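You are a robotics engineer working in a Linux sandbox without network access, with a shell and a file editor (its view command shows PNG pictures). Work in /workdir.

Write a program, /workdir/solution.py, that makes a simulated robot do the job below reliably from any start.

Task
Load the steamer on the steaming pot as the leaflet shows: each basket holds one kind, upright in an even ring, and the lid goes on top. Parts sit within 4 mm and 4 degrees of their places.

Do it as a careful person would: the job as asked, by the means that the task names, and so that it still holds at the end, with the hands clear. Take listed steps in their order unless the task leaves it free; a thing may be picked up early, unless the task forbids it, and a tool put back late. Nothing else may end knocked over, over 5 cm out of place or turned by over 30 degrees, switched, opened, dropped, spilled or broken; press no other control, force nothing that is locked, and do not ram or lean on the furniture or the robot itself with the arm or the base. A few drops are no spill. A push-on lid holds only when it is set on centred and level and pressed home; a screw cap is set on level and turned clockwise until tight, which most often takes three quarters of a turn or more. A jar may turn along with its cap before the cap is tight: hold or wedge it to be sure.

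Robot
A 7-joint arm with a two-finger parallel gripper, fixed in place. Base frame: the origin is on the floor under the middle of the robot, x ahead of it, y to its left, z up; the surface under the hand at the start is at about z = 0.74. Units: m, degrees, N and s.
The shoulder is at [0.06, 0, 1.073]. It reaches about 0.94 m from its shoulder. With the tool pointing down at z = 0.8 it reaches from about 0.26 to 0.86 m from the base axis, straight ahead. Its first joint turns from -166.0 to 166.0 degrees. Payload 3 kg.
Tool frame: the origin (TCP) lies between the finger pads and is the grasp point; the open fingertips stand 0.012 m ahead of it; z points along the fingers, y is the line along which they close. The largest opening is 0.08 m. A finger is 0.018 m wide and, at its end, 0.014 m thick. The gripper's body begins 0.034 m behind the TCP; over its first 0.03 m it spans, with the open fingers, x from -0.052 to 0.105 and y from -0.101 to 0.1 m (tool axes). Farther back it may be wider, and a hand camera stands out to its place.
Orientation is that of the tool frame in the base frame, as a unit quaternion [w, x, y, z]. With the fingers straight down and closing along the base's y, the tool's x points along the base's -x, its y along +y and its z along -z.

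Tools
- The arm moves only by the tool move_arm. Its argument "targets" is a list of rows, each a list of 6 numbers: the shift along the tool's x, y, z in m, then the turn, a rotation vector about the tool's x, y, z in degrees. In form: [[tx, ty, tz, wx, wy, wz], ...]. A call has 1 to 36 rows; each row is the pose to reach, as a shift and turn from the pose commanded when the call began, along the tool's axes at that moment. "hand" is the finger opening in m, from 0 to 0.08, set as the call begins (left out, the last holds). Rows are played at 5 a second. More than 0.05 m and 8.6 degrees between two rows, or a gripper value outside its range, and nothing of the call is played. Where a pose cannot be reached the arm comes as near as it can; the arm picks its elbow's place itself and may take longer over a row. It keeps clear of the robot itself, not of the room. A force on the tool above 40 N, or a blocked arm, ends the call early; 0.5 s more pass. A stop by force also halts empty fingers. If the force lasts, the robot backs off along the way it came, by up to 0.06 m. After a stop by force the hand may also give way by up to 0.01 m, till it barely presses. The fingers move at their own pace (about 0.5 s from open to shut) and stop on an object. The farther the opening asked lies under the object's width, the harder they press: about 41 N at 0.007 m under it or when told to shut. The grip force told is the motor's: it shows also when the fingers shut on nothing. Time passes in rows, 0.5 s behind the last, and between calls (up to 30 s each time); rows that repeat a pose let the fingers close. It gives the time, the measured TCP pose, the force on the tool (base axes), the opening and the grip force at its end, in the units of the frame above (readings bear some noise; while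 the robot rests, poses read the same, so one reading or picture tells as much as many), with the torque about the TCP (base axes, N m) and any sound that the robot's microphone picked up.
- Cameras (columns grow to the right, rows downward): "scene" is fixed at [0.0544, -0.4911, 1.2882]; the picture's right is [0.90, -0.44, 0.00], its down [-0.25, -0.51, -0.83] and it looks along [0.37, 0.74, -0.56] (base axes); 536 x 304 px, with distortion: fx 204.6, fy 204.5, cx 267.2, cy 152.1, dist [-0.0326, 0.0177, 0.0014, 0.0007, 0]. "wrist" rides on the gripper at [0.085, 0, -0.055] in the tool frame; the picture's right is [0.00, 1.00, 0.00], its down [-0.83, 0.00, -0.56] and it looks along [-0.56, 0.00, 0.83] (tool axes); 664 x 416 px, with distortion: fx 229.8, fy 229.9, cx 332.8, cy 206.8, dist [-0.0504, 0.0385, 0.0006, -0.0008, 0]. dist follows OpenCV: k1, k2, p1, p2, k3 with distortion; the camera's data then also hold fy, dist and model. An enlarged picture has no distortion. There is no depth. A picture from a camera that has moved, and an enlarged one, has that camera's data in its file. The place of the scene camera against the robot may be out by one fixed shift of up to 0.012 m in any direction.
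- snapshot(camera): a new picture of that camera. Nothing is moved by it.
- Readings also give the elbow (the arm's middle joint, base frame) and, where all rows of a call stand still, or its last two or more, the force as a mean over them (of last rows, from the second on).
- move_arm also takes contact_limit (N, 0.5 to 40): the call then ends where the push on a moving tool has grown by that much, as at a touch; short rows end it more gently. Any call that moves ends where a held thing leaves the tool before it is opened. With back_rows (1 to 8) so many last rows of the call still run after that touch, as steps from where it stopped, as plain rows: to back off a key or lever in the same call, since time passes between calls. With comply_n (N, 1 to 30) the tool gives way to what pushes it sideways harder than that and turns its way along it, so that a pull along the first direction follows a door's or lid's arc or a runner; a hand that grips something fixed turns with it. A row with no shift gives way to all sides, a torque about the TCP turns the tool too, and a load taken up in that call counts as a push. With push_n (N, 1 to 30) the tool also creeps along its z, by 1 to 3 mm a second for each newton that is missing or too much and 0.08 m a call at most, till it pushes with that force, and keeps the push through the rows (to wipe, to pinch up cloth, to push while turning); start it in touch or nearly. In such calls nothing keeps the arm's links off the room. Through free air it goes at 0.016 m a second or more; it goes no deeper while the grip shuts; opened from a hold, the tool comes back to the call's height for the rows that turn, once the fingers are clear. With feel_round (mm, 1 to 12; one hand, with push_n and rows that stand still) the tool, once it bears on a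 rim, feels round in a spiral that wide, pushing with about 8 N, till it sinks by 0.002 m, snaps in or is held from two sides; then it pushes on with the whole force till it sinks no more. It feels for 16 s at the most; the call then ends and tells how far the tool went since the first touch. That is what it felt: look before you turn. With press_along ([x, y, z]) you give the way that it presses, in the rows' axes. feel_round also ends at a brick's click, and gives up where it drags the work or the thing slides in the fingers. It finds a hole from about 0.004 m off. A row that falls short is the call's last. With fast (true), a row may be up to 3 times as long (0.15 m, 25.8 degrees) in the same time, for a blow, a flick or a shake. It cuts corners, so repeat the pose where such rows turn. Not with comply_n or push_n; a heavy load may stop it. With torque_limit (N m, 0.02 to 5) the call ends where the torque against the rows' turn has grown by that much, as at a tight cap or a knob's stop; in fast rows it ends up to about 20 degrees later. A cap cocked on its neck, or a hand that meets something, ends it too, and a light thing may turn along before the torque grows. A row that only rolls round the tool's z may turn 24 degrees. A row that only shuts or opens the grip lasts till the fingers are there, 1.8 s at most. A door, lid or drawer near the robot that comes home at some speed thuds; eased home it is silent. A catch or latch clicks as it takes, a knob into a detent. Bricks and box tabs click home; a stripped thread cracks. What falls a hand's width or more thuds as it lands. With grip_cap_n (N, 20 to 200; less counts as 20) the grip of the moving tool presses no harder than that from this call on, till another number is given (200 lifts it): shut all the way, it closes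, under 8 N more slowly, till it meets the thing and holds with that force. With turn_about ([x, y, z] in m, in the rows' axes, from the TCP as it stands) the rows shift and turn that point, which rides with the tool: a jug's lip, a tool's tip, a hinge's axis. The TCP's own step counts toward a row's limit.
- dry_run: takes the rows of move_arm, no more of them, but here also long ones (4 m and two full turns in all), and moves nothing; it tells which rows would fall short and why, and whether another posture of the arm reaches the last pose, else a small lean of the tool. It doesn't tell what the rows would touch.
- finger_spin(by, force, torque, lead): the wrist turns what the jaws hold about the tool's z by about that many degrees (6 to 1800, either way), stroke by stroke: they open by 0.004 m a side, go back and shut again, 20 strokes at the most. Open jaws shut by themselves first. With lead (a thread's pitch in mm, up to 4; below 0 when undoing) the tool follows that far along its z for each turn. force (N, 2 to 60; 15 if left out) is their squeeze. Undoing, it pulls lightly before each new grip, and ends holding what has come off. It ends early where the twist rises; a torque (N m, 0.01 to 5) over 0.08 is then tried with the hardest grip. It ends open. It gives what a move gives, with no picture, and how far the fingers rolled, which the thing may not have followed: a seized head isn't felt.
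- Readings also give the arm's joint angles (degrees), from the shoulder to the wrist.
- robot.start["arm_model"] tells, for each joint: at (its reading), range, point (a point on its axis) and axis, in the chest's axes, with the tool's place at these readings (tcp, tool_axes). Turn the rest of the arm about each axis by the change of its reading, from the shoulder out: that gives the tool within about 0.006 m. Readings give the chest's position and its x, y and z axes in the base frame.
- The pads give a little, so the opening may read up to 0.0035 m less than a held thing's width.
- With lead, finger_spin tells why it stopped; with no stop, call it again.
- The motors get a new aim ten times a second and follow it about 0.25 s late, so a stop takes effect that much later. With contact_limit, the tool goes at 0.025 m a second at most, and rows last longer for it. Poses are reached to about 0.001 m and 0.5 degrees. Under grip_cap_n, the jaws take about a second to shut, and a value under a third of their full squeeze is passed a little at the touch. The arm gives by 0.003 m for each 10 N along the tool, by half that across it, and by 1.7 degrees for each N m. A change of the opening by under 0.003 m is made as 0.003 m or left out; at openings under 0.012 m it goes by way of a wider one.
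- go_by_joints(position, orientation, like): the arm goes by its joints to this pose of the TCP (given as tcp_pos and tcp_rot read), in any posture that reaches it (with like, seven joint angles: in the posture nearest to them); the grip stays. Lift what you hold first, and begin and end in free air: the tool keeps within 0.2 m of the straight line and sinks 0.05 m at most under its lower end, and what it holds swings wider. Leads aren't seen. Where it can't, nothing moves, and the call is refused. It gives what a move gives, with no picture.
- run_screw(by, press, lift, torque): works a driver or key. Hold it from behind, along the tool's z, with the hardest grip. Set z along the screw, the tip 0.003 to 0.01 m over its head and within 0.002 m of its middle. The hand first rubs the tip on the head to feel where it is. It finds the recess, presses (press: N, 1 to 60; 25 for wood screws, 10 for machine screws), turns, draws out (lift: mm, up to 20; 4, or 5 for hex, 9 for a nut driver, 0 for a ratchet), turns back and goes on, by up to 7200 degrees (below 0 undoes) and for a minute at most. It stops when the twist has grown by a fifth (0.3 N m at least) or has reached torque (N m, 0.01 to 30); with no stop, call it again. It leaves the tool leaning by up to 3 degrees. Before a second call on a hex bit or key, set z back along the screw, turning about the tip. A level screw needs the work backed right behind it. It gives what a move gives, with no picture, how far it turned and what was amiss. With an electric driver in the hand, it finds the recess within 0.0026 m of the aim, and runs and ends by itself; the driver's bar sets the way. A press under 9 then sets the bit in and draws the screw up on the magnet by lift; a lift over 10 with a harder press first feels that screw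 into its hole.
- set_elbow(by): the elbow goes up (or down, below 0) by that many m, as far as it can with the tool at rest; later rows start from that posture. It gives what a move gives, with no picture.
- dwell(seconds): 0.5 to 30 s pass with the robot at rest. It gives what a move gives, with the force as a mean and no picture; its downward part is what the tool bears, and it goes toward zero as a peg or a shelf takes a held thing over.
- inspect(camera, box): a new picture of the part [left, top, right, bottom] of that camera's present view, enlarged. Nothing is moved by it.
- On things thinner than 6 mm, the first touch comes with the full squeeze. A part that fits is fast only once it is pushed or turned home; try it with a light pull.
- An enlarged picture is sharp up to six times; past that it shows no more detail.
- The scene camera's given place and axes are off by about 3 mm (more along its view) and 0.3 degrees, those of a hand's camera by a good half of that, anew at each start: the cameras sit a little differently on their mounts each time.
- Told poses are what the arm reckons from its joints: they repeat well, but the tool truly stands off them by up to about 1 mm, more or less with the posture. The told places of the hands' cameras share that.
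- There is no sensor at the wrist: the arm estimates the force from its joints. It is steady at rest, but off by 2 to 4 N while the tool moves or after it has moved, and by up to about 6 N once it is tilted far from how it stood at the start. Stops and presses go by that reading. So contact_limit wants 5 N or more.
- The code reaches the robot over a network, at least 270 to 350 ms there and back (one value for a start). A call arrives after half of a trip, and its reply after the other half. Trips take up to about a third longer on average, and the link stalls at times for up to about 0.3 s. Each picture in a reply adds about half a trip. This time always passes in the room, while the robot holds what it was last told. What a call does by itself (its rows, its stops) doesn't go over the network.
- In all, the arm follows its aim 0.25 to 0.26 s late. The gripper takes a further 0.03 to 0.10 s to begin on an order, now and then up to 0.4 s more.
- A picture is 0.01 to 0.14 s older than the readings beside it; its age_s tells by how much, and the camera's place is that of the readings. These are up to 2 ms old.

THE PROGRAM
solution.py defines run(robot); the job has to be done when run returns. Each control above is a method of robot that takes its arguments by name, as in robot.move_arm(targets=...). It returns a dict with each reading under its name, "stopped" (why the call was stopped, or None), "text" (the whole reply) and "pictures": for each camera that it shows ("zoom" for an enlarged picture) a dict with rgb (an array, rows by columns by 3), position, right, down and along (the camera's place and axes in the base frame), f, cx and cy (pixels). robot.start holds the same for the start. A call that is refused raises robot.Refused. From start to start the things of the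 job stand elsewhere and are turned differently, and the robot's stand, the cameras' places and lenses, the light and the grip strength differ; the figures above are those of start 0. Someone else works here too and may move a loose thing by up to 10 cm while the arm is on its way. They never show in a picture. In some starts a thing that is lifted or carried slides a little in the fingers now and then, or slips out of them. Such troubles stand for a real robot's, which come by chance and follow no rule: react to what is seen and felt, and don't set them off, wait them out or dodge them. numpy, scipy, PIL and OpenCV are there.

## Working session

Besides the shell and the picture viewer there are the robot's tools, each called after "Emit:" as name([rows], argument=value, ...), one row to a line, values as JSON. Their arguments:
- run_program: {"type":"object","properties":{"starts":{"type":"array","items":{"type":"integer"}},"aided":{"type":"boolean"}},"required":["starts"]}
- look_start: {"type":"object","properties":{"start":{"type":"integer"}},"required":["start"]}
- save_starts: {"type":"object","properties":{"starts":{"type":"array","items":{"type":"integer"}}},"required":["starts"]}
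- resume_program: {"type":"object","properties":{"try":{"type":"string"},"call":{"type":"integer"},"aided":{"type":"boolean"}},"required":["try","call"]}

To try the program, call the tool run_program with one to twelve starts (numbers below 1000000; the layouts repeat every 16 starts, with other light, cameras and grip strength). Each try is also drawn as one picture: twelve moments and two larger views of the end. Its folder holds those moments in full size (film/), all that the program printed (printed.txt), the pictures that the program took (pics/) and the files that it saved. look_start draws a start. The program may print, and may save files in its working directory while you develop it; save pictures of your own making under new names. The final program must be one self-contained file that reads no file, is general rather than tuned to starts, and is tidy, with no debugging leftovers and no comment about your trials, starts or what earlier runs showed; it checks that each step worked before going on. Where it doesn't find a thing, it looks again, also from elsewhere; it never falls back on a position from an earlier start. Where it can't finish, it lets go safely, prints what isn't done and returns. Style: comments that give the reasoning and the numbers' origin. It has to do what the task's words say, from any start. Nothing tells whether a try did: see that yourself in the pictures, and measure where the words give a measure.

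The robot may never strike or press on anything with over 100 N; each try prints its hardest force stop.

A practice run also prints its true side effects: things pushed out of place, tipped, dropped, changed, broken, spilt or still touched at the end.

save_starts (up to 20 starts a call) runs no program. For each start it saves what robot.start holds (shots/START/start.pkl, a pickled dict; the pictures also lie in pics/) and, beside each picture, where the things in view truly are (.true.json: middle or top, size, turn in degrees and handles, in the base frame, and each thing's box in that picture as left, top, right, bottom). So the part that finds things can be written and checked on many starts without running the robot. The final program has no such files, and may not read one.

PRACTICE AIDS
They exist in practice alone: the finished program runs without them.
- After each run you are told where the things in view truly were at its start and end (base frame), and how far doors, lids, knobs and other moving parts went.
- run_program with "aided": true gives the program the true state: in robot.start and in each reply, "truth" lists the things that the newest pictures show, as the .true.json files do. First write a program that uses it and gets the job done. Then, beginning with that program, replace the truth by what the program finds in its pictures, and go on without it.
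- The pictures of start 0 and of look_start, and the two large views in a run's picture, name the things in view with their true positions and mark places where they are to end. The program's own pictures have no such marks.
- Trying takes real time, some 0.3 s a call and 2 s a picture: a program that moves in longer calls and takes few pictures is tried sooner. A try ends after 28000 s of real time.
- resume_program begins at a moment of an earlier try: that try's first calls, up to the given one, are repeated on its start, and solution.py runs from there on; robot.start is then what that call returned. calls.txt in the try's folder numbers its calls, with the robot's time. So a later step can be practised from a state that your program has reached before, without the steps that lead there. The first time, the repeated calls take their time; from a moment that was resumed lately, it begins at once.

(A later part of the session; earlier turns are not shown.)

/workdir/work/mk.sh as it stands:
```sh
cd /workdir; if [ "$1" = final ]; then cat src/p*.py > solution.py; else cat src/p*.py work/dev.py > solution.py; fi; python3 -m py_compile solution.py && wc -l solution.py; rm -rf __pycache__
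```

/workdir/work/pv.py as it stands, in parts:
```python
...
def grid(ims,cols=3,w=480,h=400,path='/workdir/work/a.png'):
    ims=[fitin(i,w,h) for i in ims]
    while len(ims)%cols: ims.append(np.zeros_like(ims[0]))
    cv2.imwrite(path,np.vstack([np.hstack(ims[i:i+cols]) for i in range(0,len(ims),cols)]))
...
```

```bash
cd /workdir && sh work/mk.sh final; cat > work/an52.sh <<'EOF'
for s in "$@"; do echo == $s; awk '/^#/{if(n)print ""; n=0; print; next} /^W/{print; next} {printf "%s:%s/%s:%s/%.1f | ", $3,$5,$6,$9,($8+$10+$12)/3; n++; if(n%7==0)print ""}' runs/$RUN"_start"$s/log.txt; echo; done
EOF
RUN=052 sh work/an52.sh 51 53 95 101 55 91
```

```text
2172 solution.py
== 51
# frill [687. 323. 750.] plan z 23.0
29.39:30.4/0.1:30.4/0.1 | 29.59:29.6/0.5:29.6/1.0 | 29.61:29.6/0.1:29.6/0.5 | 29.00:29.0/1.0:29.0/0.5 | 28.90:27.3/2.2:27.3/2.2 | 28.74:28.6/1.0:28.6/1.2 | 29.09:27.3/2.2:27.3/1.8 | 
29.11:27.5/1.9:30.2/0.0 | 29.24:29.0/0.1:29.0/0.1 | 28.49:29.0/0.1:29.0/0.0 | 27.75:25.8/1.9:29.0/0.1 | 27.87:28.1/0.4:28.1/0.8 | 27.42:27.3/0.8:27.3/0.8 | 27.52:27.3/0.6:27.3/0.8 | 
27.66:27.5/0.3:27.5/0.5 | 27.19:25.8/2.7:25.6/2.0 | 27.10:26.9/0.8:26.9/0.8 | 26.91:25.6/2.4:25.6/2.5 | 27.37:25.8/2.0:25.8/2.2 | 27.03:27.1/1.3:27.1/0.8 | 
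# low [703. 260. 750.] plan z 23.0
29.29:29.4/1.5:29.4/0.9 | 29.30:27.9/2.6:27.9/2.9 | 29.10:29.4/1.8:29.2/1.2 | 29.56:29.4/1.4:29.4/1.0 | 29.84:29.6/0.9:29.6/0.6 | 29.27:28.1/2.6:28.1/2.3 | 29.66:28.1/2.0:28.1/2.3 | 
29.66:29.4/0.9:29.4/0.6 | 28.93:29.2/0.1:29.2/0.0 | 28.12:28.1/0.8:28.1/0.4 | 28.20:28.3/0.1:28.1/0.3 | 27.67:27.5/1.0:27.5/0.9 | 27.40:26.0/2.3:26.0/2.3 | 27.89:27.9/0.1:28.1/0.2 | 
27.07:25.6/1.9:25.4/2.2 | 27.60:27.5/0.2:27.5/0.2 | 26.53:25.2/3.4:25.2/2.9 | 26.78:25.2/2.6:25.2/2.7 | 26.71:26.7/1.2:26.7/0.8 | 26.48:25.2/2.7:25.2/2.7 | 
# wedge [701. 439. 740.] plan z 23.0
W 29.5 29.2 0.1 down 29.2 0.1 [ 1.2 -0.4 -0.3] stopped in row 5: the force on the tool changed by as much as was asked; the commanded pose now lies on the row's line, as far along as the tool got 29.2 0.1 29.2 0.1 29.2 0.0 up 29.2 0.0 29.2 0.0 29.2 0.1 back 28.8 0.1
W 29.0 29.4 0.1 down 29.4 0.0 [-0.4 -1.2  3.5] stopped in row 4: the force on the tool changed by as much as was asked; the commanded pose now lies on the row's line, as far along as the tool got 29.4 0.2 29.4 0.0 29.4 0.1 up 29.4 0.1 29.4 0.2 29.4 0.0 back 30.0 2.9
W 29.0 28.8 0.0 down 28.8 0.6 [0.1 0.3 2.9] stopped in row 5: the force on the tool changed by as much as was asked; the commanded pose now lies on the row's line, as far along as the tool got 28.8 0.7 28.8 0.7 28.8 0.1 up 28.8 0.1 28.8 0.1 28.8 0.1 back 29.2 2.1
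W 28.5 29.0 0.1 down 29.0 0.4 [0.1 0.4 2.8] stopped in row 5: the force on the tool changed by as much as was asked; the commanded pose now lies on the row's line, as far along as the tool got 29.0 0.4 29.0 0.2 29.0 0.0 up 29.0 0.0 29.0 0.0 29.0 0.2 back 29.0 0.4
W 28.0 27.9 0.4 down 27.9 0.5 [-0.9 -2.5  2.1] stopped in row 3: the force on the tool changed by as much as was asked; the commanded pose now lies on the row's line, as far along as the tool got 27.9 0.0 27.9 0.0 27.9 0.0 up 27.9 0.0 27.9 0.0 27.9 0.0 back 27.9 0.7
W 29.5 29.8 0.4 down 30.2 1.0 [-1.2  0.   2.8] stopped in row 4: the force on the tool changed by as much as was asked; the commanded pose now lies on the row's line, as far along as the tool got 29.4 0.9 29.4 0.7 29.6 2.3 up 29.2 0.1 29.2 0.0 29.2 0.1 back 29.2 0.0
# skip the arm stopped: it fell short
# side [470. 122. 740.] plan z 23.0
29.27:27.9/2.5:27.9/2.3 | 29.19:29.2/1.2:29.2/1.2 | 29.22:27.9/1.9:27.9/2.3 | 29.23:29.2/0.9:29.2/1.1 | 29.56:29.4/0.7:29.4/1.0 | 29.32:27.9/2.1:27.9/2.3 | 29.55:28.3/2.3:28.3/1.9 | 
29.66:29.4/0.9:29.4/0.6 | 29.58:28.3/2.2:28.3/2.0 | 29.36:27.9/2.8:27.9/2.3 | 29.14:29.2/1.2:29.2/1.2 | 29.11:28.1/1.9:28.1/2.0 | 29.16:28.1/2.0:28.1/1.8 | 29.37:29.4/0.9:29.4/0.9 | 
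28.98:28.1/2.5:28.1/1.9 | 29.57:29.4/1.1:29.4/1.1 | 29.69:29.6/0.8:29.6/0.9 | 29.35:28.1/2.7:28.1/2.2 | 29.61:29.4/1.1:29.4/0.7 | 29.22:28.1/2.9:27.9/2.2 | 
# low [632.  28. 740.] plan z 23.0
29.33:29.2/1.3:29.2/1.1 | 29.23:28.1/2.9:28.1/2.0 | 29.45:29.4/1.0:29.4/1.0 | 29.79:29.6/1.0:29.6/0.8 | 29.62:30.0/0.1:30.0/0.0 | 29.15:29.2/0.1:29.2/0.1 | 28.02:27.5/0.0:27.5/0.1 | 
26.90:26.7/0.5:26.7/0.6 | 26.69:26.7/0.1:26.7/0.7 | 26.45:26.5/0.0:26.5/0.1 | 26.16:26.5/0.1:26.5/0.0 | 25.71:25.4/0.7:25.4/0.4 | 25.13:25.4/0.2:25.4/0.3 | 24.91:24.8/0.7:24.8/0.8 | 
24.66:25.0/0.0:25.0/0.1 | 23.78:24.1/0.1:24.1/0.0 | 23.53:23.3/0.6:23.1/0.6 | 23.46:23.3/1.0:23.3/0.3 | 22.94:23.3/0.2:23.3/0.4 | 22.84:22.7/0.9:22.7/1.0 | 
== 53
# wedge [592. 320. 751.] plan z 23.0
W 29.5 29.7 0.0 down 29.7 0.3 [-0.1 -0.4 -0.2] stopped in row 5: the force on the tool changed by as much as was asked; the commanded pose now lies on the row's line, as far along as the tool got 29.7 0.2 29.7 0.1 29.7 0.6 up 29.7 0.0 29.7 0.2 29.7 0.0 back 31.5 4.8
W 29.0 29.0 0.1 down 29.0 0.2 [-0.9  0.   4.1] stopped in row 4: the force on the tool changed by as much as was asked; the commanded pose now lies on the row's line, as far along as the tool got 29.0 0.2 29.0 0.3 29.0 0.1 up 29.0 0.1 29.0 0.1 29.0 0.1 back 29.7 1.9
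W 29.0 28.5 0.2 down 28.5 0.0 [-0.8 -0.9 -0.1] None 28.5 0.1 28.5 0.1 28.5 0.1 up 28.5 0.0 28.5 0.3 28.5 0.0 back 28.5 0.1
W 28.5 28.5 0.1 down 28.5 0.0 [-0.6 -0.4  0. ] None 28.5 0.0 28.5 0.0 28.5 0.0 up 28.5 0.0 28.5 0.1 28.5 0.1 back 28.5 0.0
W 28.0 27.4 0.1 down 27.4 0.1 [-0.5 -1.5  1. ] None 27.4 0.0 27.4 0.0 27.4 0.0 up 27.4 0.0 27.4 0.0 27.4 0.0 back 27.4 0.2
W 29.5 29.5 0.1 down 29.5 0.1 [-0.6  0.3  0.7] None 29.5 0.0 29.5 0.0 29.5 0.1 up 29.5 0.1 29.5 0.0 29.5 0.0 back 29.5 0.3
# frill [411.  39. 740.] plan z 23.0
29.39:29.8/0.2:29.8/0.2 | 29.32:29.1/1.1:29.1/0.5 | 28.92:27.4/2.0:27.4/2.0 | 28.50:28.8/0.2:28.6/0.9 | 28.63:27.3/1.8:27.3/1.6 | 28.47:28.8/1.1:28.6/1.0 | 28.85:29.0/0.3:29.0/0.9 | 
28.96:29.1/0.4:29.1/0.5 | 29.00:27.4/2.6:27.4/1.7 | 28.94:26.0/16.0:29.3/0.5 | 28.51:28.5/1.3:28.5/0.8 | 28.56:29.0/0.5:28.8/0.7 | 28.14:28.2/1.2:28.2/1.0 | 28.38:28.5/1.0:28.5/1.2 | 
28.87:28.8/1.1:28.8/0.6 | 28.51:28.8/0.1:28.3/0.3 | 27.74:27.9/1.1:27.8/1.1 | 27.82:28.1/0.4:28.1/0.7 | 28.22:28.3/0.5:28.3/0.6 | 27.88:24.0/14.2:28.1/0.6 | 
# low [758. 171. 740.] plan z 23.0
29.29:29.4/1.0:29.3/0.8 | 29.20:27.8/2.3:27.8/2.1 | 29.01:29.1/0.5:29.1/0.8 | 29.15:29.4/0.7:29.3/0.3 | 29.17:28.1/2.5:27.8/2.1 | 28.74:27.8/3.4:27.4/2.6 | 29.14:27.8/2.7:27.8/1.9 | 
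29.14:29.1/0.8:29.0/1.0 | 28.72:25.2/15.7:29.0/0.4 | 28.43:28.3/0.6:28.3/0.9 | 28.73:28.6/0.3:28.6/0.9 | 28.45:28.3/0.1:28.5/0.5 | 28.08:25.3/17.6:28.3/0.6 | 28.40:28.5/0.2:28.5/0.3 | 
27.73:27.9/1.1:27.9/0.7 | 28.08:28.2/0.2:28.2/0.7 | 27.51:27.8/1.1:27.8/1.1 | 27.85:28.1/0.4:28.1/0.7 | 27.72:27.9/0.0:28.1/0.5 | 27.44:27.6/0.4:27.4/0.7 | 
== 95
# frill [785. 264. 749.] plan z 23.0
29.39:29.3/0.4:29.3/0.4 | 29.37:29.3/0.4:29.3/0.5 | 29.11:27.4/2.5:30.4/0.0 | 28.70:28.5/1.3:28.5/0.6 | 28.54:28.9/1.6:28.9/1.1 | 28.63:27.4/3.1:27.4/2.3 | 28.97:27.4/2.1:27.4/2.1 | 
28.99:27.4/2.2:27.4/2.5 | 29.13:29.3/0.9:29.3/1.0 | 29.29:27.7/3.5:30.4/0.1 | 28.85:27.4/3.1:27.4/2.6 | 29.06:27.4/2.2:30.0/0.0 | 28.50:28.5/1.1:28.5/1.4 | 28.97:28.9/0.8:28.9/0.9 | 
29.23:28.9/1.3:28.9/1.0 | 28.97:29.3/0.7:29.3/1.0 | 29.08:29.6/1.0:29.3/0.6 | 28.98:27.4/2.8:27.4/2.0 | 29.44:29.3/0.7:29.6/0.9 | 29.31:29.6/0.3:29.6/0.8 | 
# low [679. 161. 750.] plan z 23.0
29.29:29.6/0.1:29.6/0.0 | 28.69:28.9/0.1:28.9/0.6 | 28.35:27.0/1.9:27.0/2.0 | 28.62:23.2/17.1:28.9/0.0 | 28.32:28.1/0.8:28.1/0.8 | 27.87:26.2/2.9:26.2/2.5 | 28.27:28.5/0.6:28.5/0.8 | 
28.41:28.5/0.1:28.5/0.3 | 27.56:27.7/0.9:27.7/1.0 | 27.56:26.2/2.8:26.2/2.6 | 28.04:28.1/0.8:28.1/0.8 | 27.79:26.2/2.8:26.2/2.5 | 27.64:27.7/1.1:27.7/1.1 | 28.16:26.2/2.5:29.3/0.3 | 
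27.69:27.7/0.6:27.7/1.3 | 28.32:28.9/0.7:28.9/0.7 | 27.95:27.7/0.8:27.7/0.7 | 27.85:28.1/0.4:28.1/0.7 | 27.73:26.6/3.3:26.2/2.3 | 27.61:27.7/1.4:27.7/1.3 | 
# wedge [654. 211. 750.] plan z 23.0
W 29.5 29.6 0.1 down 29.6 0.1 [-1.7 -1.  -0.4] stopped in row 5: the force on the tool changed by as much as was asked; the commanded pose now lies on the row's line, as far along as the tool got 29.6 0.3 29.6 0.2 29.6 0.1 up 29.6 0.0 29.6 0.1 29.6 0.0 back 30.4 3.4
W 29.0 29.3 0.0 down 29.3 0.1 [-0.9  0.8  3.5] stopped in row 4: the force on the tool changed by as much as was asked; the commanded pose now lies on the row's line, as far along as the tool got 29.3 0.5 29.3 0.5 29.3 0.2 up 29.3 0.1 29.3 0.1 29.3 0.0 back 29.3 1.1
W 29.0 29.3 0.1 down 29.3 0.1 [ 0.1 -0.2  1.1] stopped in row 4: the force on the tool changed by as much as was asked; the commanded pose now lies on the row's line, as far along as the tool got 29.3 0.0 29.3 0.1 29.3 0.1 up 29.3 0.0 29.3 0.1 29.3 0.0 back 29.6 1.7
W 28.5 28.1 0.2 down 28.1 0.0 [0.4 0.5 1.1] stopped in row 4: the force on the tool changed by as much as was asked; the commanded pose now lies on the row's line, as far along as the tool got 28.1 0.1 28.1 0.0 28.1 0.1 up 28.1 0.0 28.1 0.0 28.1 0.2 back 28.1 0.1
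W 28.0 28.1 0.1 down 28.5 0.3 [-1.3  2.   4. ] stopped in row 5: the force on the tool changed by as much as was asked; the commanded pose now lies on the row's line, as far along as the tool got 28.5 0.4 28.5 0.8 28.5 0.5 up 28.1 0.0 28.1 0.1 28.1 0.2 back 28.9 2.3
W 29.5 30.0 0.0 down 30.0 0.1 [-1.  -0.4  0.8] stopped in row 4: the force on the tool changed by as much as was asked; the commanded pose now lies on the row's line, as far along as the tool got 30.0 0.4 30.0 0.1 30.0 0.1 up 30.0 0.1 30.0 0.1 30.0 0.0 back 29.6 0.1
# side [515. 166. 740.] plan z 23.0
29.27:28.5/1.8:28.5/2.0 | 29.19:28.9/7.6:29.6/0.1 | 28.56:28.5/0.7:28.5/0.7 | 28.33:27.0/1.8:27.0/2.0 | 28.69:28.9/0.7:28.9/0.7 | 28.44:26.6/2.1:26.6/2.1 | 28.68:28.9/0.2:28.9/0.5 | 
28.67:28.9/0.5:28.9/0.5 | 28.73:29.3/0.0:28.9/0.8 | 28.64:29.6/0.0:29.6/0.1 | 28.36:26.6/1.6:26.6/2.1 | 28.19:26.6/1.8:26.6/2.0 | 28.24:26.6/2.9:26.6/2.1 | 28.45:28.5/0.5:28.5/1.1 | 
28.18:26.2/2.1:26.2/1.8 | 28.77:28.5/0.3:28.5/0.5 | 28.53:28.5/0.0:28.5/0.6 | 28.05:27.7/0.5:28.1/1.0 | 28.17:28.1/0.4:28.1/0.6 | 27.77:26.2/2.3:25.8/2.2 | 
== 101
# wedge [592. 318. 749.] plan z 23.0
W 29.5 29.8 0.0 down 29.8 0.8 [-1.1  1.3  0.7] stopped in row 5: the force on the tool changed by as much as was asked; the commanded pose now lies on the row's line, as far along as the tool got 29.9 1.2 29.9 0.4 29.9 1.0 up 29.9 1.0 29.9 1.0 29.9 1.0 back 29.9 0.9
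W 29.0 28.7 0.1 down 28.7 0.2 [ 0.  -1.8  4.1] stopped in row 5: the force on the tool changed by as much as was asked; the commanded pose now lies on the row's line, as far along as the tool got 28.9 0.6 28.9 0.7 28.9 0.4 up 28.7 0.0 28.7 0.1 28.7 0.0 back 29.1 1.1
W 29.0 28.7 0.2 down 28.7 0.1 [0.4 1.  2.5] stopped in row 4: the force on the tool changed by as much as was asked; the commanded pose now lies on the row's line, as far along as the tool got 28.7 0.7 28.7 0.1 28.7 0.0 up 28.7 0.1 28.7 0.1 28.7 0.1 back 28.7 0.3
W 28.5 28.9 0.1 down 29.1 1.3 [0.  0.6 0.9] stopped in row 3: the force on the tool changed by as much as was asked; the commanded pose now lies on the row's line, as far along as the tool got 29.2 1.1 29.2 1.1 29.1 0.8 up 28.9 0.1 28.9 0.0 28.9 0.1 back 29.1 0.5
W 28.0 27.9 0.1 down 28.1 0.3 [-0.4 -1.6  2.8] stopped in row 3: the force on the tool changed by as much as was asked; the commanded pose now lies on the row's line, as far along as the tool got 27.9 0.0 27.9 0.0 27.9 0.1 up 27.9 0.0 27.9 0.0 27.9 0.0 back 27.9 0.0
W 29.5 29.9 0.0 down 29.9 0.0 [-0.8 -0.3  0. ] None 29.9 0.1 29.9 0.0 29.9 0.0 up 29.9 0.0 29.9 0.0 29.9 0.1 back 29.9 0.0
# frill [411.  38. 739.] plan z 23.0
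29.39:29.2/0.7:29.2/1.0 | 29.66:29.6/0.8:29.6/0.9 | 29.59:29.8/1.4:29.8/0.9 | 29.30:28.1/2.4:28.1/2.3 | 29.52:28.2/2.5:28.2/2.2 | 29.36:29.4/1.1:29.4/1.2 | 29.80:29.6/0.7:29.6/0.9 | 
29.77:29.8/0.8:29.8/0.8 | 29.92:29.9/0.4:29.9/0.5 | 29.76:29.8/0.0:29.8/0.0 | 28.71:28.9/1.2:28.9/0.5 | 28.66:28.9/0.2:28.9/0.2 | 27.79:26.4/3.0:26.2/2.4 | 28.13:28.6/1.3:28.6/1.3 | 
28.83:28.6/0.2:28.6/0.1 | 27.91:28.1/2.5:28.1/2.2 | 27.82:26.2/2.3:29.1/0.1 | 27.83:29.1/0.1:29.1/0.1 | 28.27:28.6/1.3:28.6/2.2 | 27.94:28.1/2.6:28.1/2.1 | 
# low [759. 170. 739.] plan z 23.0
29.29:29.2/0.7:29.2/0.7 | 29.13:28.9/0.0:28.9/0.1 | 28.03:28.1/0.3:28.1/0.3 | 27.88:27.9/0.1:27.9/0.0 | 27.43:27.9/0.1:27.9/0.1 | 26.76:26.9/0.0:26.9/0.0 | 26.40:26.9/0.0:26.9/0.1 | 
26.12:25.8/0.3:25.8/0.4 | 25.25:25.3/1.2:25.3/1.1 | 25.25:25.7/0.1:25.5/2.8 | 25.73:25.5/0.1:25.5/0.1 | 24.68:24.7/0.9:24.7/0.8 | 24.43:23.0/3.4:22.8/2.8 | 24.92:24.8/0.1:24.8/0.6 | 
24.34:24.1/0.8:24.1/1.2 | 24.83:25.2/0.2:25.2/0.4 | 24.20:24.5/1.1:24.5/0.9 | 24.42:24.7/1.2:24.5/0.7 | 24.25:22.8/2.7:22.8/2.8 | 24.13:24.0/0.8:24.0/1.2 | 
== 55
# low [583. 123. 750.] plan z 23.0
29.39:29.6/1.1:29.6/0.7 | 29.64:29.9/0.1:29.9/0.7 | 29.61:29.6/0.0:29.6/0.1 | 28.61:29.1/1.2:29.1/0.6 | 28.73:29.0/0.1:29.1/0.5 | 28.45:28.6/0.8:28.5/0.6 | 28.55:28.9/1.1:28.9/0.6 | 
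28.57:27.6/2.1:27.3/2.1 | 28.70:28.6/0.5:28.7/0.4 | 28.45:27.7/5.6:29.6/0.1 | 28.02:28.2/1.0:28.1/1.1 | 28.35:28.6/0.3:28.6/0.9 | 28.09:27.7/0.1:28.1/0.7 | 28.14:28.5/0.9:28.5/0.8 | 
28.53:28.9/0.9:28.9/0.4 | 28.21:28.3/1.4:28.3/0.9 | 28.13:28.1/0.9:28.2/1.1 | 28.24:28.6/0.9:28.6/1.0 | 28.86:28.9/0.8:28.9/0.4 | 28.37:28.6/0.1:28.9/0.6 | 
# wedge [533. 216. 750.] plan z 23.0
W 29.5 29.8 0.0 down 30.0 0.3 [0.  0.6 3.2] stopped in row 5: the force on the tool changed by as much as was asked; the commanded pose now lies on the row's line, as far along as the tool got 29.9 0.1 29.9 0.0 29.9 0.1 up 29.8 0.1 29.8 0.1 29.8 0.1 back 30.6 1.1
W 29.0 29.1 0.0 down 29.1 0.0 [-1.4 -1.6  1.7] stopped in row 4: the force on the tool changed by as much as was asked; the commanded pose now lies on the row's line, as far along as the tool got 29.1 0.5 29.1 0.2 29.3 0.2 up 29.1 0.0 29.1 0.0 29.1 0.0 back 30.3 2.6
W 29.0 29.3 0.1 down 29.3 0.0 [-0.6 -0.3  2.7] stopped in row 4: the force on the tool changed by as much as was asked; the commanded pose now lies on the row's line, as far along as the tool got 29.3 0.1 29.3 0.0 29.3 0.1 up 29.3 0.1 29.3 0.0 29.3 0.1 back 30.4 1.7
W 28.5 28.5 0.0 down 28.6 0.0 [-2.1 -0.2  2.8] stopped in row 6: the force on the tool changed by as much as was asked; the commanded pose now lies on the row's line, as far along as the tool got 28.7 0.4 28.7 0.5 28.7 0.7 up 28.5 0.0 28.5 0.1 28.5 0.0 back 28.3 0.2
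W 28.0 28.3 0.1 down 28.3 0.2 [ 0.2 -0.3  1.7] stopped in row 5: the force on the tool changed by as much as was asked; the commanded pose now lies on the row's line, as far along as the tool got 28.3 0.3 28.3 0.0 28.3 0.0 up 28.3 0.0 28.3 0.0 28.3 0.1 back 29.4 2.3
W 29.5 29.4 0.1 down 29.5 0.1 [0.5 0.6 3.7] stopped in row 5: the force on the tool changed by as much as was asked; the commanded pose now lies on the row's line, as far along as the tool got 29.5 0.1 29.5 0.0 29.4 0.1 up 29.4 0.1 29.4 0.1 29.4 0.0 back 30.6 2.0
# skip the arm stopped: it fell short
# frill [606. 270. 750.] plan z 23.0
29.29:29.8/1.3:29.9/0.9 | 29.52:29.9/0.0:29.9/0.3 | 28.95:29.9/1.6:29.8/1.5 | 29.22:29.6/1.9:29.6/1.9 | 29.51:29.9/0.8:29.9/0.7 | 29.23:29.8/1.3:29.9/1.9 | 29.62:29.9/0.4:29.9/0.6 | 
29.66:30.0/0.0:30.0/0.1 | 28.81:29.9/1.7:29.9/1.9 | 28.80:29.6/1.1:29.6/1.4 | 29.78:29.9/0.6:29.9/0.5 | 29.37:29.9/1.5:29.9/1.8 | 29.22:29.8/1.6:29.6/1.5 | 30.08:29.9/0.5:29.9/0.4 | 
29.31:29.6/2.0:29.8/1.8 | 29.84:29.9/0.2:29.9/0.3 | 28.90:29.9/1.6:29.6/2.2 | 29.14:29.6/1.4:29.8/1.8 | 29.07:29.6/1.5:29.6/1.8 | 28.95:29.9/1.8:29.9/1.6 | 
# low [718. 213. 751.] plan z 23.0
29.27:29.3/0.8:29.3/0.9 | 29.16:29.5/0.6:29.4/0.5 | 28.88:29.0/1.4:28.9/0.9 | 28.80:29.3/0.9:29.1/0.5 | 28.94:26.5/14.1:29.3/2.8 | 28.69:25.0/11.8:28.7/0.7 | 28.73:29.0/1.0:29.0/0.6 | 
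28.80:25.2/12.3:29.1/0.8 | 29.08:29.3/0.4:29.3/0.4 | 28.78:29.0/0.1:29.3/0.7 | 28.71:26.7/15.4:29.3/0.3 | 28.27:28.6/1.0:28.6/0.8 | 28.28:27.2/1.7:27.2/2.2 | 28.50:28.6/0.6:28.6/0.8 | 
28.08:28.2/1.8:28.2/1.0 | 28.61:28.6/0.8:28.6/0.7 | 28.55:28.9/0.4:28.9/0.6 | 28.24:28.3/1.0:28.3/0.8 | 28.39:28.9/0.7:28.9/1.0 | 28.47:28.9/0.1:28.2/0.4 | 
# wedge [440. 219. 740.] plan z 23.0
W 29.5 29.4 0.1 down 29.5 0.1 [-0.6 -0.2  2.2] stopped in row 4: the force on the tool changed by as much as was asked; the commanded pose now lies on the row's line, as far along as the tool got 29.5 0.2 29.5 0.1 29.5 0.0 up 29.4 0.1 29.4 0.1 29.4 0.1 back 29.4 0.1
W 29.0 29.3 0.0 down 29.3 0.0 [ 1.3 -0.5  3.4] stopped in row 6: the force on the tool changed by as much as was asked; the commanded pose now lies on the row's line, as far along as the tool got 29.3 0.3 29.3 0.1 29.3 0.1 up 29.3 0.0 29.3 0.1 29.3 0.0 back 30.4 2.2
W 29.0 29.3 0.0 down 29.5 0.4 [-0.9  0.8  1.7] stopped in row 5: the force on the tool changed by as much as was asked; the commanded pose now lies on the row's line, as far along as the tool got 29.4 0.0 29.4 0.4 29.5 0.1 up 29.3 0.1 29.3 0.1 29.3 0.0 back 29.6 0.3
W 28.5 28.3 0.0 down 28.5 0.1 [-0.9  2.   4.6] stopped in row 5: the force on the tool changed by as much as was asked; the commanded pose now lies on the row's line, as far along as the tool got 28.5 0.3 28.5 0.1 28.5 0.3 up 28.3 0.1 28.3 0.0 28.3 0.1 back 28.3 0.0
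W 28.0 28.3 0.0 down 28.3 0.0 [-0.1  0.1  2.5] stopped in row 3: the force on the tool changed by as much as was asked; the commanded pose now lies on the row's line, as far along as the tool got 28.3 0.1 28.3 0.1 28.3 0.8 up 28.3 0.1 28.3 0.1 28.3 0.0 back 28.5 0.3
W 29.5 29.6 0.0 down 29.6 0.3 [-0.3  0.1  2.5] stopped in row 5: the force on the tool changed by as much as was asked; the commanded pose now lies on the row's line, as far along as the tool got 29.6 0.1 29.6 0.6 29.6 0.0 up 29.6 0.0 29.6 0.1 29.6 0.0 back 30.0 0.8
# skip the arm stopped: it fell short

== 91
# wedge [468. 142. 749.] plan z 23.0
W 29.5 29.4 0.0 down 29.6 0.0 [ 0.3 -0.8  3. ] stopped in row 5: the force on the tool changed by as much as was asked; the commanded pose now lies on the row's line, as far along as the tool got 29.6 0.3 29.6 0.9 29.6 0.7 up 29.4 0.0 29.4 0.0 29.4 0.0 back 29.3 0.1
W 29.0 28.6 0.1 down 28.6 0.0 [-0.2 -0.5  0.3] stopped in row 3: the force on the tool changed by as much as was asked; the commanded pose now lies on the row's line, as far along as the tool got 28.7 0.3 28.7 0.1 28.6 0.1 up 28.6 0.0 28.6 0.0 28.6 0.1 back 29.3 2.6
W 29.0 29.3 0.1 down 29.3 0.1 [0.1 0.  2.3] stopped in row 5: the force on the tool changed by as much as was asked; the commanded pose now lies on the row's line, as far along as the tool got 29.3 0.1 29.3 0.3 29.3 0.4 up 29.3 0.0 29.3 0.0 29.3 0.1 back 30.2 3.0
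W 28.5 28.7 0.0 down 28.7 0.1 [-1.2 -1.   2.8] stopped in row 3: the force on the tool changed by as much as was asked; the commanded pose now lies on the row's line, as far along as the tool got 28.7 0.0 28.7 0.0 28.7 0.0 up 28.7 0.1 28.7 0.0 28.7 0.1 back 29.4 3.1
W 28.0 28.2 0.0 down 28.2 0.0 [-0.4 -0.1  2.5] stopped in row 4: the force on the tool changed by as much as was asked; the commanded pose now lies on the row's line, as far along as the tool got 28.2 0.1 28.2 0.1 28.2 0.1 up 28.2 0.0 28.2 0.0 28.2 0.1 back 28.2 0.1
W 29.5 29.3 0.0 down 29.3 0.1 [ 0.7 -0.3  1.6] stopped in row 5: the force on the tool changed by as much as was asked; the commanded pose now lies on the row's line, as far along as the tool got 29.3 0.9 29.3 0.0 29.3 0.1 up 29.3 0.0 29.3 0.0 29.3 0.1 back 29.3 0.1
# frill [750. 300. 739.] plan z 23.0
29.39:29.4/0.3:29.4/0.6 | 29.49:29.5/0.9:29.5/0.9 | 29.51:29.6/0.5:29.8/0.9 | 29.25:27.6/2.3:30.6/0.1 | 29.40:29.6/0.5:29.8/1.0 | 29.45:29.9/1.1:29.9/1.0 | 29.96:30.0/0.5:30.0/0.2 | 
29.48:29.1/0.3:29.3/1.5 | 29.61:29.5/0.3:29.4/0.8 | 29.63:29.6/1.3:29.8/1.4 | 29.63:29.9/0.5:29.9/0.7 | 29.73:30.0/0.5:30.0/0.2 | 28.88:28.9/0.0:29.0/0.9 | 29.05:29.3/0.3:29.3/1.0 | 
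29.49:29.3/0.1:29.3/0.5 | 28.99:29.3/0.1:29.3/0.1 | 28.39:28.5/0.9:28.6/0.9 | 28.41:26.7/1.8:26.7/2.4 | 28.87:28.9/0.9:28.9/0.9 | 28.73:28.6/1.3:28.5/0.8 | 
# low [396. 182. 740.] plan z 23.0
29.29:27.6/2.8:27.6/2.5 | 29.33:29.3/0.1:29.3/0.2 | 28.49:28.5/1.4:28.5/0.8 | 28.58:28.7/0.9:28.7/0.6 | 28.74:28.9/0.5:28.9/0.2 | 27.97:28.1/1.2:28.1/1.3 | 28.56:28.3/1.4:28.3/1.1 | 
28.64:28.5/0.8:28.5/0.6 | 27.96:27.9/0.8:27.9/1.1 | 27.89:28.1/0.8:28.1/0.8 | 28.29:28.3/0.7:28.3/1.0 | 28.14:26.7/2.7:26.7/2.9 | 27.99:27.9/1.2:27.9/1.2 | 28.51:28.3/1.0:28.3/1.0 | 
28.08:26.7/2.2:26.7/2.8 | 28.60:28.6/0.0:28.7/0.3 | 27.71:26.5/2.0:26.5/2.1 | 27.95:27.7/1.2:27.7/1.3 | 27.98:27.9/1.3:27.9/0.7 | 27.67:26.3/2.3:26.3/2.8 | 
# wedge [535.  -5. 739.] plan z 23.0
W 29.5 29.3 0.0 down 29.3 0.5 [-0.6  0.6  2.5] stopped in row 5: the force on the tool changed by as much as was asked; the commanded pose now lies on the row's line, as far along as the tool got 29.3 0.1 29.3 0.0 29.3 0.0 up 29.3 0.1 29.3 0.2 29.3 0.1 back 29.5 0.7
W 29.0 29.4 0.0 down 29.5 0.6 [ 0.7 -1.   2.1] stopped in row 5: the force on the tool changed by as much as was asked; the commanded pose now lies on the row's line, as far along as the tool got 29.4 0.1 29.4 0.1 29.4 0.1 up 29.4 0.1 29.4 0.1 29.4 0.1 back 26.7 4.1
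W 29.0 28.6 0.1 down 28.6 0.0 [1.1 0.4 1.4] stopped in row 5: the force on the tool changed by as much as was asked; the commanded pose now lies on the row's line, as far along as the tool got 28.6 0.1 28.6 0.1 28.6 0.1 up 28.6 0.1 28.6 0.1 28.6 0.1 back 29.6 4.3
W 28.5 28.2 0.0 down 28.1 0.0 [0.9 1.  3.2] stopped in row 5: the force on the tool changed by as much as was asked; the commanded pose now lies on the row's line, as far along as the tool got 28.2 0.1 28.2 0.0 28.2 0.0 up 28.2 0.1 28.2 0.1 28.2 0.0 back 28.3 1.2
W 28.0 28.3 0.1 down 28.3 0.0 [-0.8  0.5  1.8] stopped in row 3: the force on the tool changed by as much as was asked; the commanded pose now lies on the row's line, as far along as the tool got 28.3 0.2 28.3 0.0 28.3 0.1 up 28.3 0.2 28.3 0.0 28.3 0.0 back 28.6 0.8
W 29.5 29.6 0.0 down 29.6 0.0 [-0.6 -0.7  0.8] stopped in row 4: the force on the tool changed by as much as was asked; the commanded pose now lies on the row's line, as far along as the tool got 29.6 0.1 29.6 0.1 29.6 0.6 up 29.6 0.1 29.6 0.1 29.6 0.1 back 29.9 1.2
# skip the arm stopped: it fell short
# side [708. -50. 739.] plan z 23.0
29.27:28.1/3.0:27.9/2.4 | 29.19:29.3/1.0:29.3/1.0 | 29.17:27.8/3.0:27.8/2.4 | 29.17:29.1/0.8:29.1/1.2 | 29.56:29.4/1.3:29.4/1.0 | 29.32:27.9/1.9:27.9/2.3 | 29.55:27.8/2.0:27.8/1.7 | 
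29.66:29.8/0.2:29.9/0.3 | 29.59:29.9/0.4:30.0/0.8 | 29.60:30.0/0.0:30.0/0.2 | 29.10:29.1/0.9:29.1/0.5 | 28.63:28.5/1.8:28.5/1.1 | 28.59:28.7/1.1:28.7/0.9 | 28.74:27.6/2.3:27.6/2.5 | 
28.38:27.2/2.8:27.0/3.0 | 28.97:28.9/0.0:28.9/0.1 | 28.32:27.9/0.4:28.1/0.7 | 27.74:27.9/0.0:27.9/0.1 | 27.28:27.0/0.4:27.0/0.8 | 26.91:27.0/0.0:27.0/0.0 | 
```

```bash
cd /workdir && ls runs/052_start51/pics/*zoom*.png | tail -22 | tr '\n' ' '; cat work/pv.py
```

```text
runs/052_start51/pics/189_zoom.png runs/052_start51/pics/192_zoom.png runs/052_start51/pics/195_zoom.png runs/052_start51/pics/197_zoom.png runs/052_start51/pics/306_zoom.png runs/052_start51/pics/310_zoom.png runs/052_start51/pics/313_zoom.png runs/052_start51/pics/316_zoom.png runs/052_start51/pics/318_zoom.png runs/052_start51/pics/328_zoom.png runs/052_start51/pics/389_zoom.png runs/052_start51/pics/410_zoom.png runs/052_start51/pics/414_zoom.png runs/052_start51/pics/416_zoom.png runs/052_start51/pics/419_zoom.png runs/052_start51/pics/421_zoom.png runs/052_start51/pics/527_zoom.png runs/052_start51/pics/531_zoom.png runs/052_start51/pics/533_zoom.png runs/052_start51/pics/536_zoom.png runs/052_start51/pics/538_zoom.png runs/052_start51/pics/642_zoom.png import sys,cv2,glob,numpy as np
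def pics(run):
    f=sorted(glob.glob('/workdir/runs/%s/pics/*.png'%run),key=lambda x:int(x.split('/')[-1].split('_')[0]))
    return [x for x in f if not x.split('/')[-1].startswith('000')]
def fitin(im,w,h):
    s=min(w/im.shape[1],h/im.shape[0]); x=cv2.resize(im,None,fx=s,fy=s,interpolation=cv2.INTER_AREA); o=np.zeros((h,w,3),np.uint8); x=x[:h,:w]; o[:x.shape[0],:x.shape[1]]=x; return o
def grid(ims,cols=3,w=480,h=400,path='/workdir/work/a.png'):
    ims=[fitin(i,w,h) for i in ims]
    while len(ims)%cols: ims.append(np.zeros_like(ims[0]))
    cv2.imwrite(path,np.vstack([np.hstack(ims[i:i+cols]) for i in range(0,len(ims),cols)]))
if __name__=='__main__':
    ims=[]
    for a in sys.argv[1:]:
        run,ns=a.split(':'); P=pics(run)
        ims+=[cv2.imread(P[int(n)-1]) for n in ns.split(',')]
    print([i.shape for i in ims]); grid(ims)
```

```bash
cd /workdir && python3 - <<'EOF'
import sys; sys.path.insert(0,'work')
from pv import *
d='runs/052_start51/pics/'
grid([cv2.imread(d+f'{n}_zoom.png') for n in (197,306,421,527,538,642)],3,520,480)
EOF
```

```text
(no output)
```

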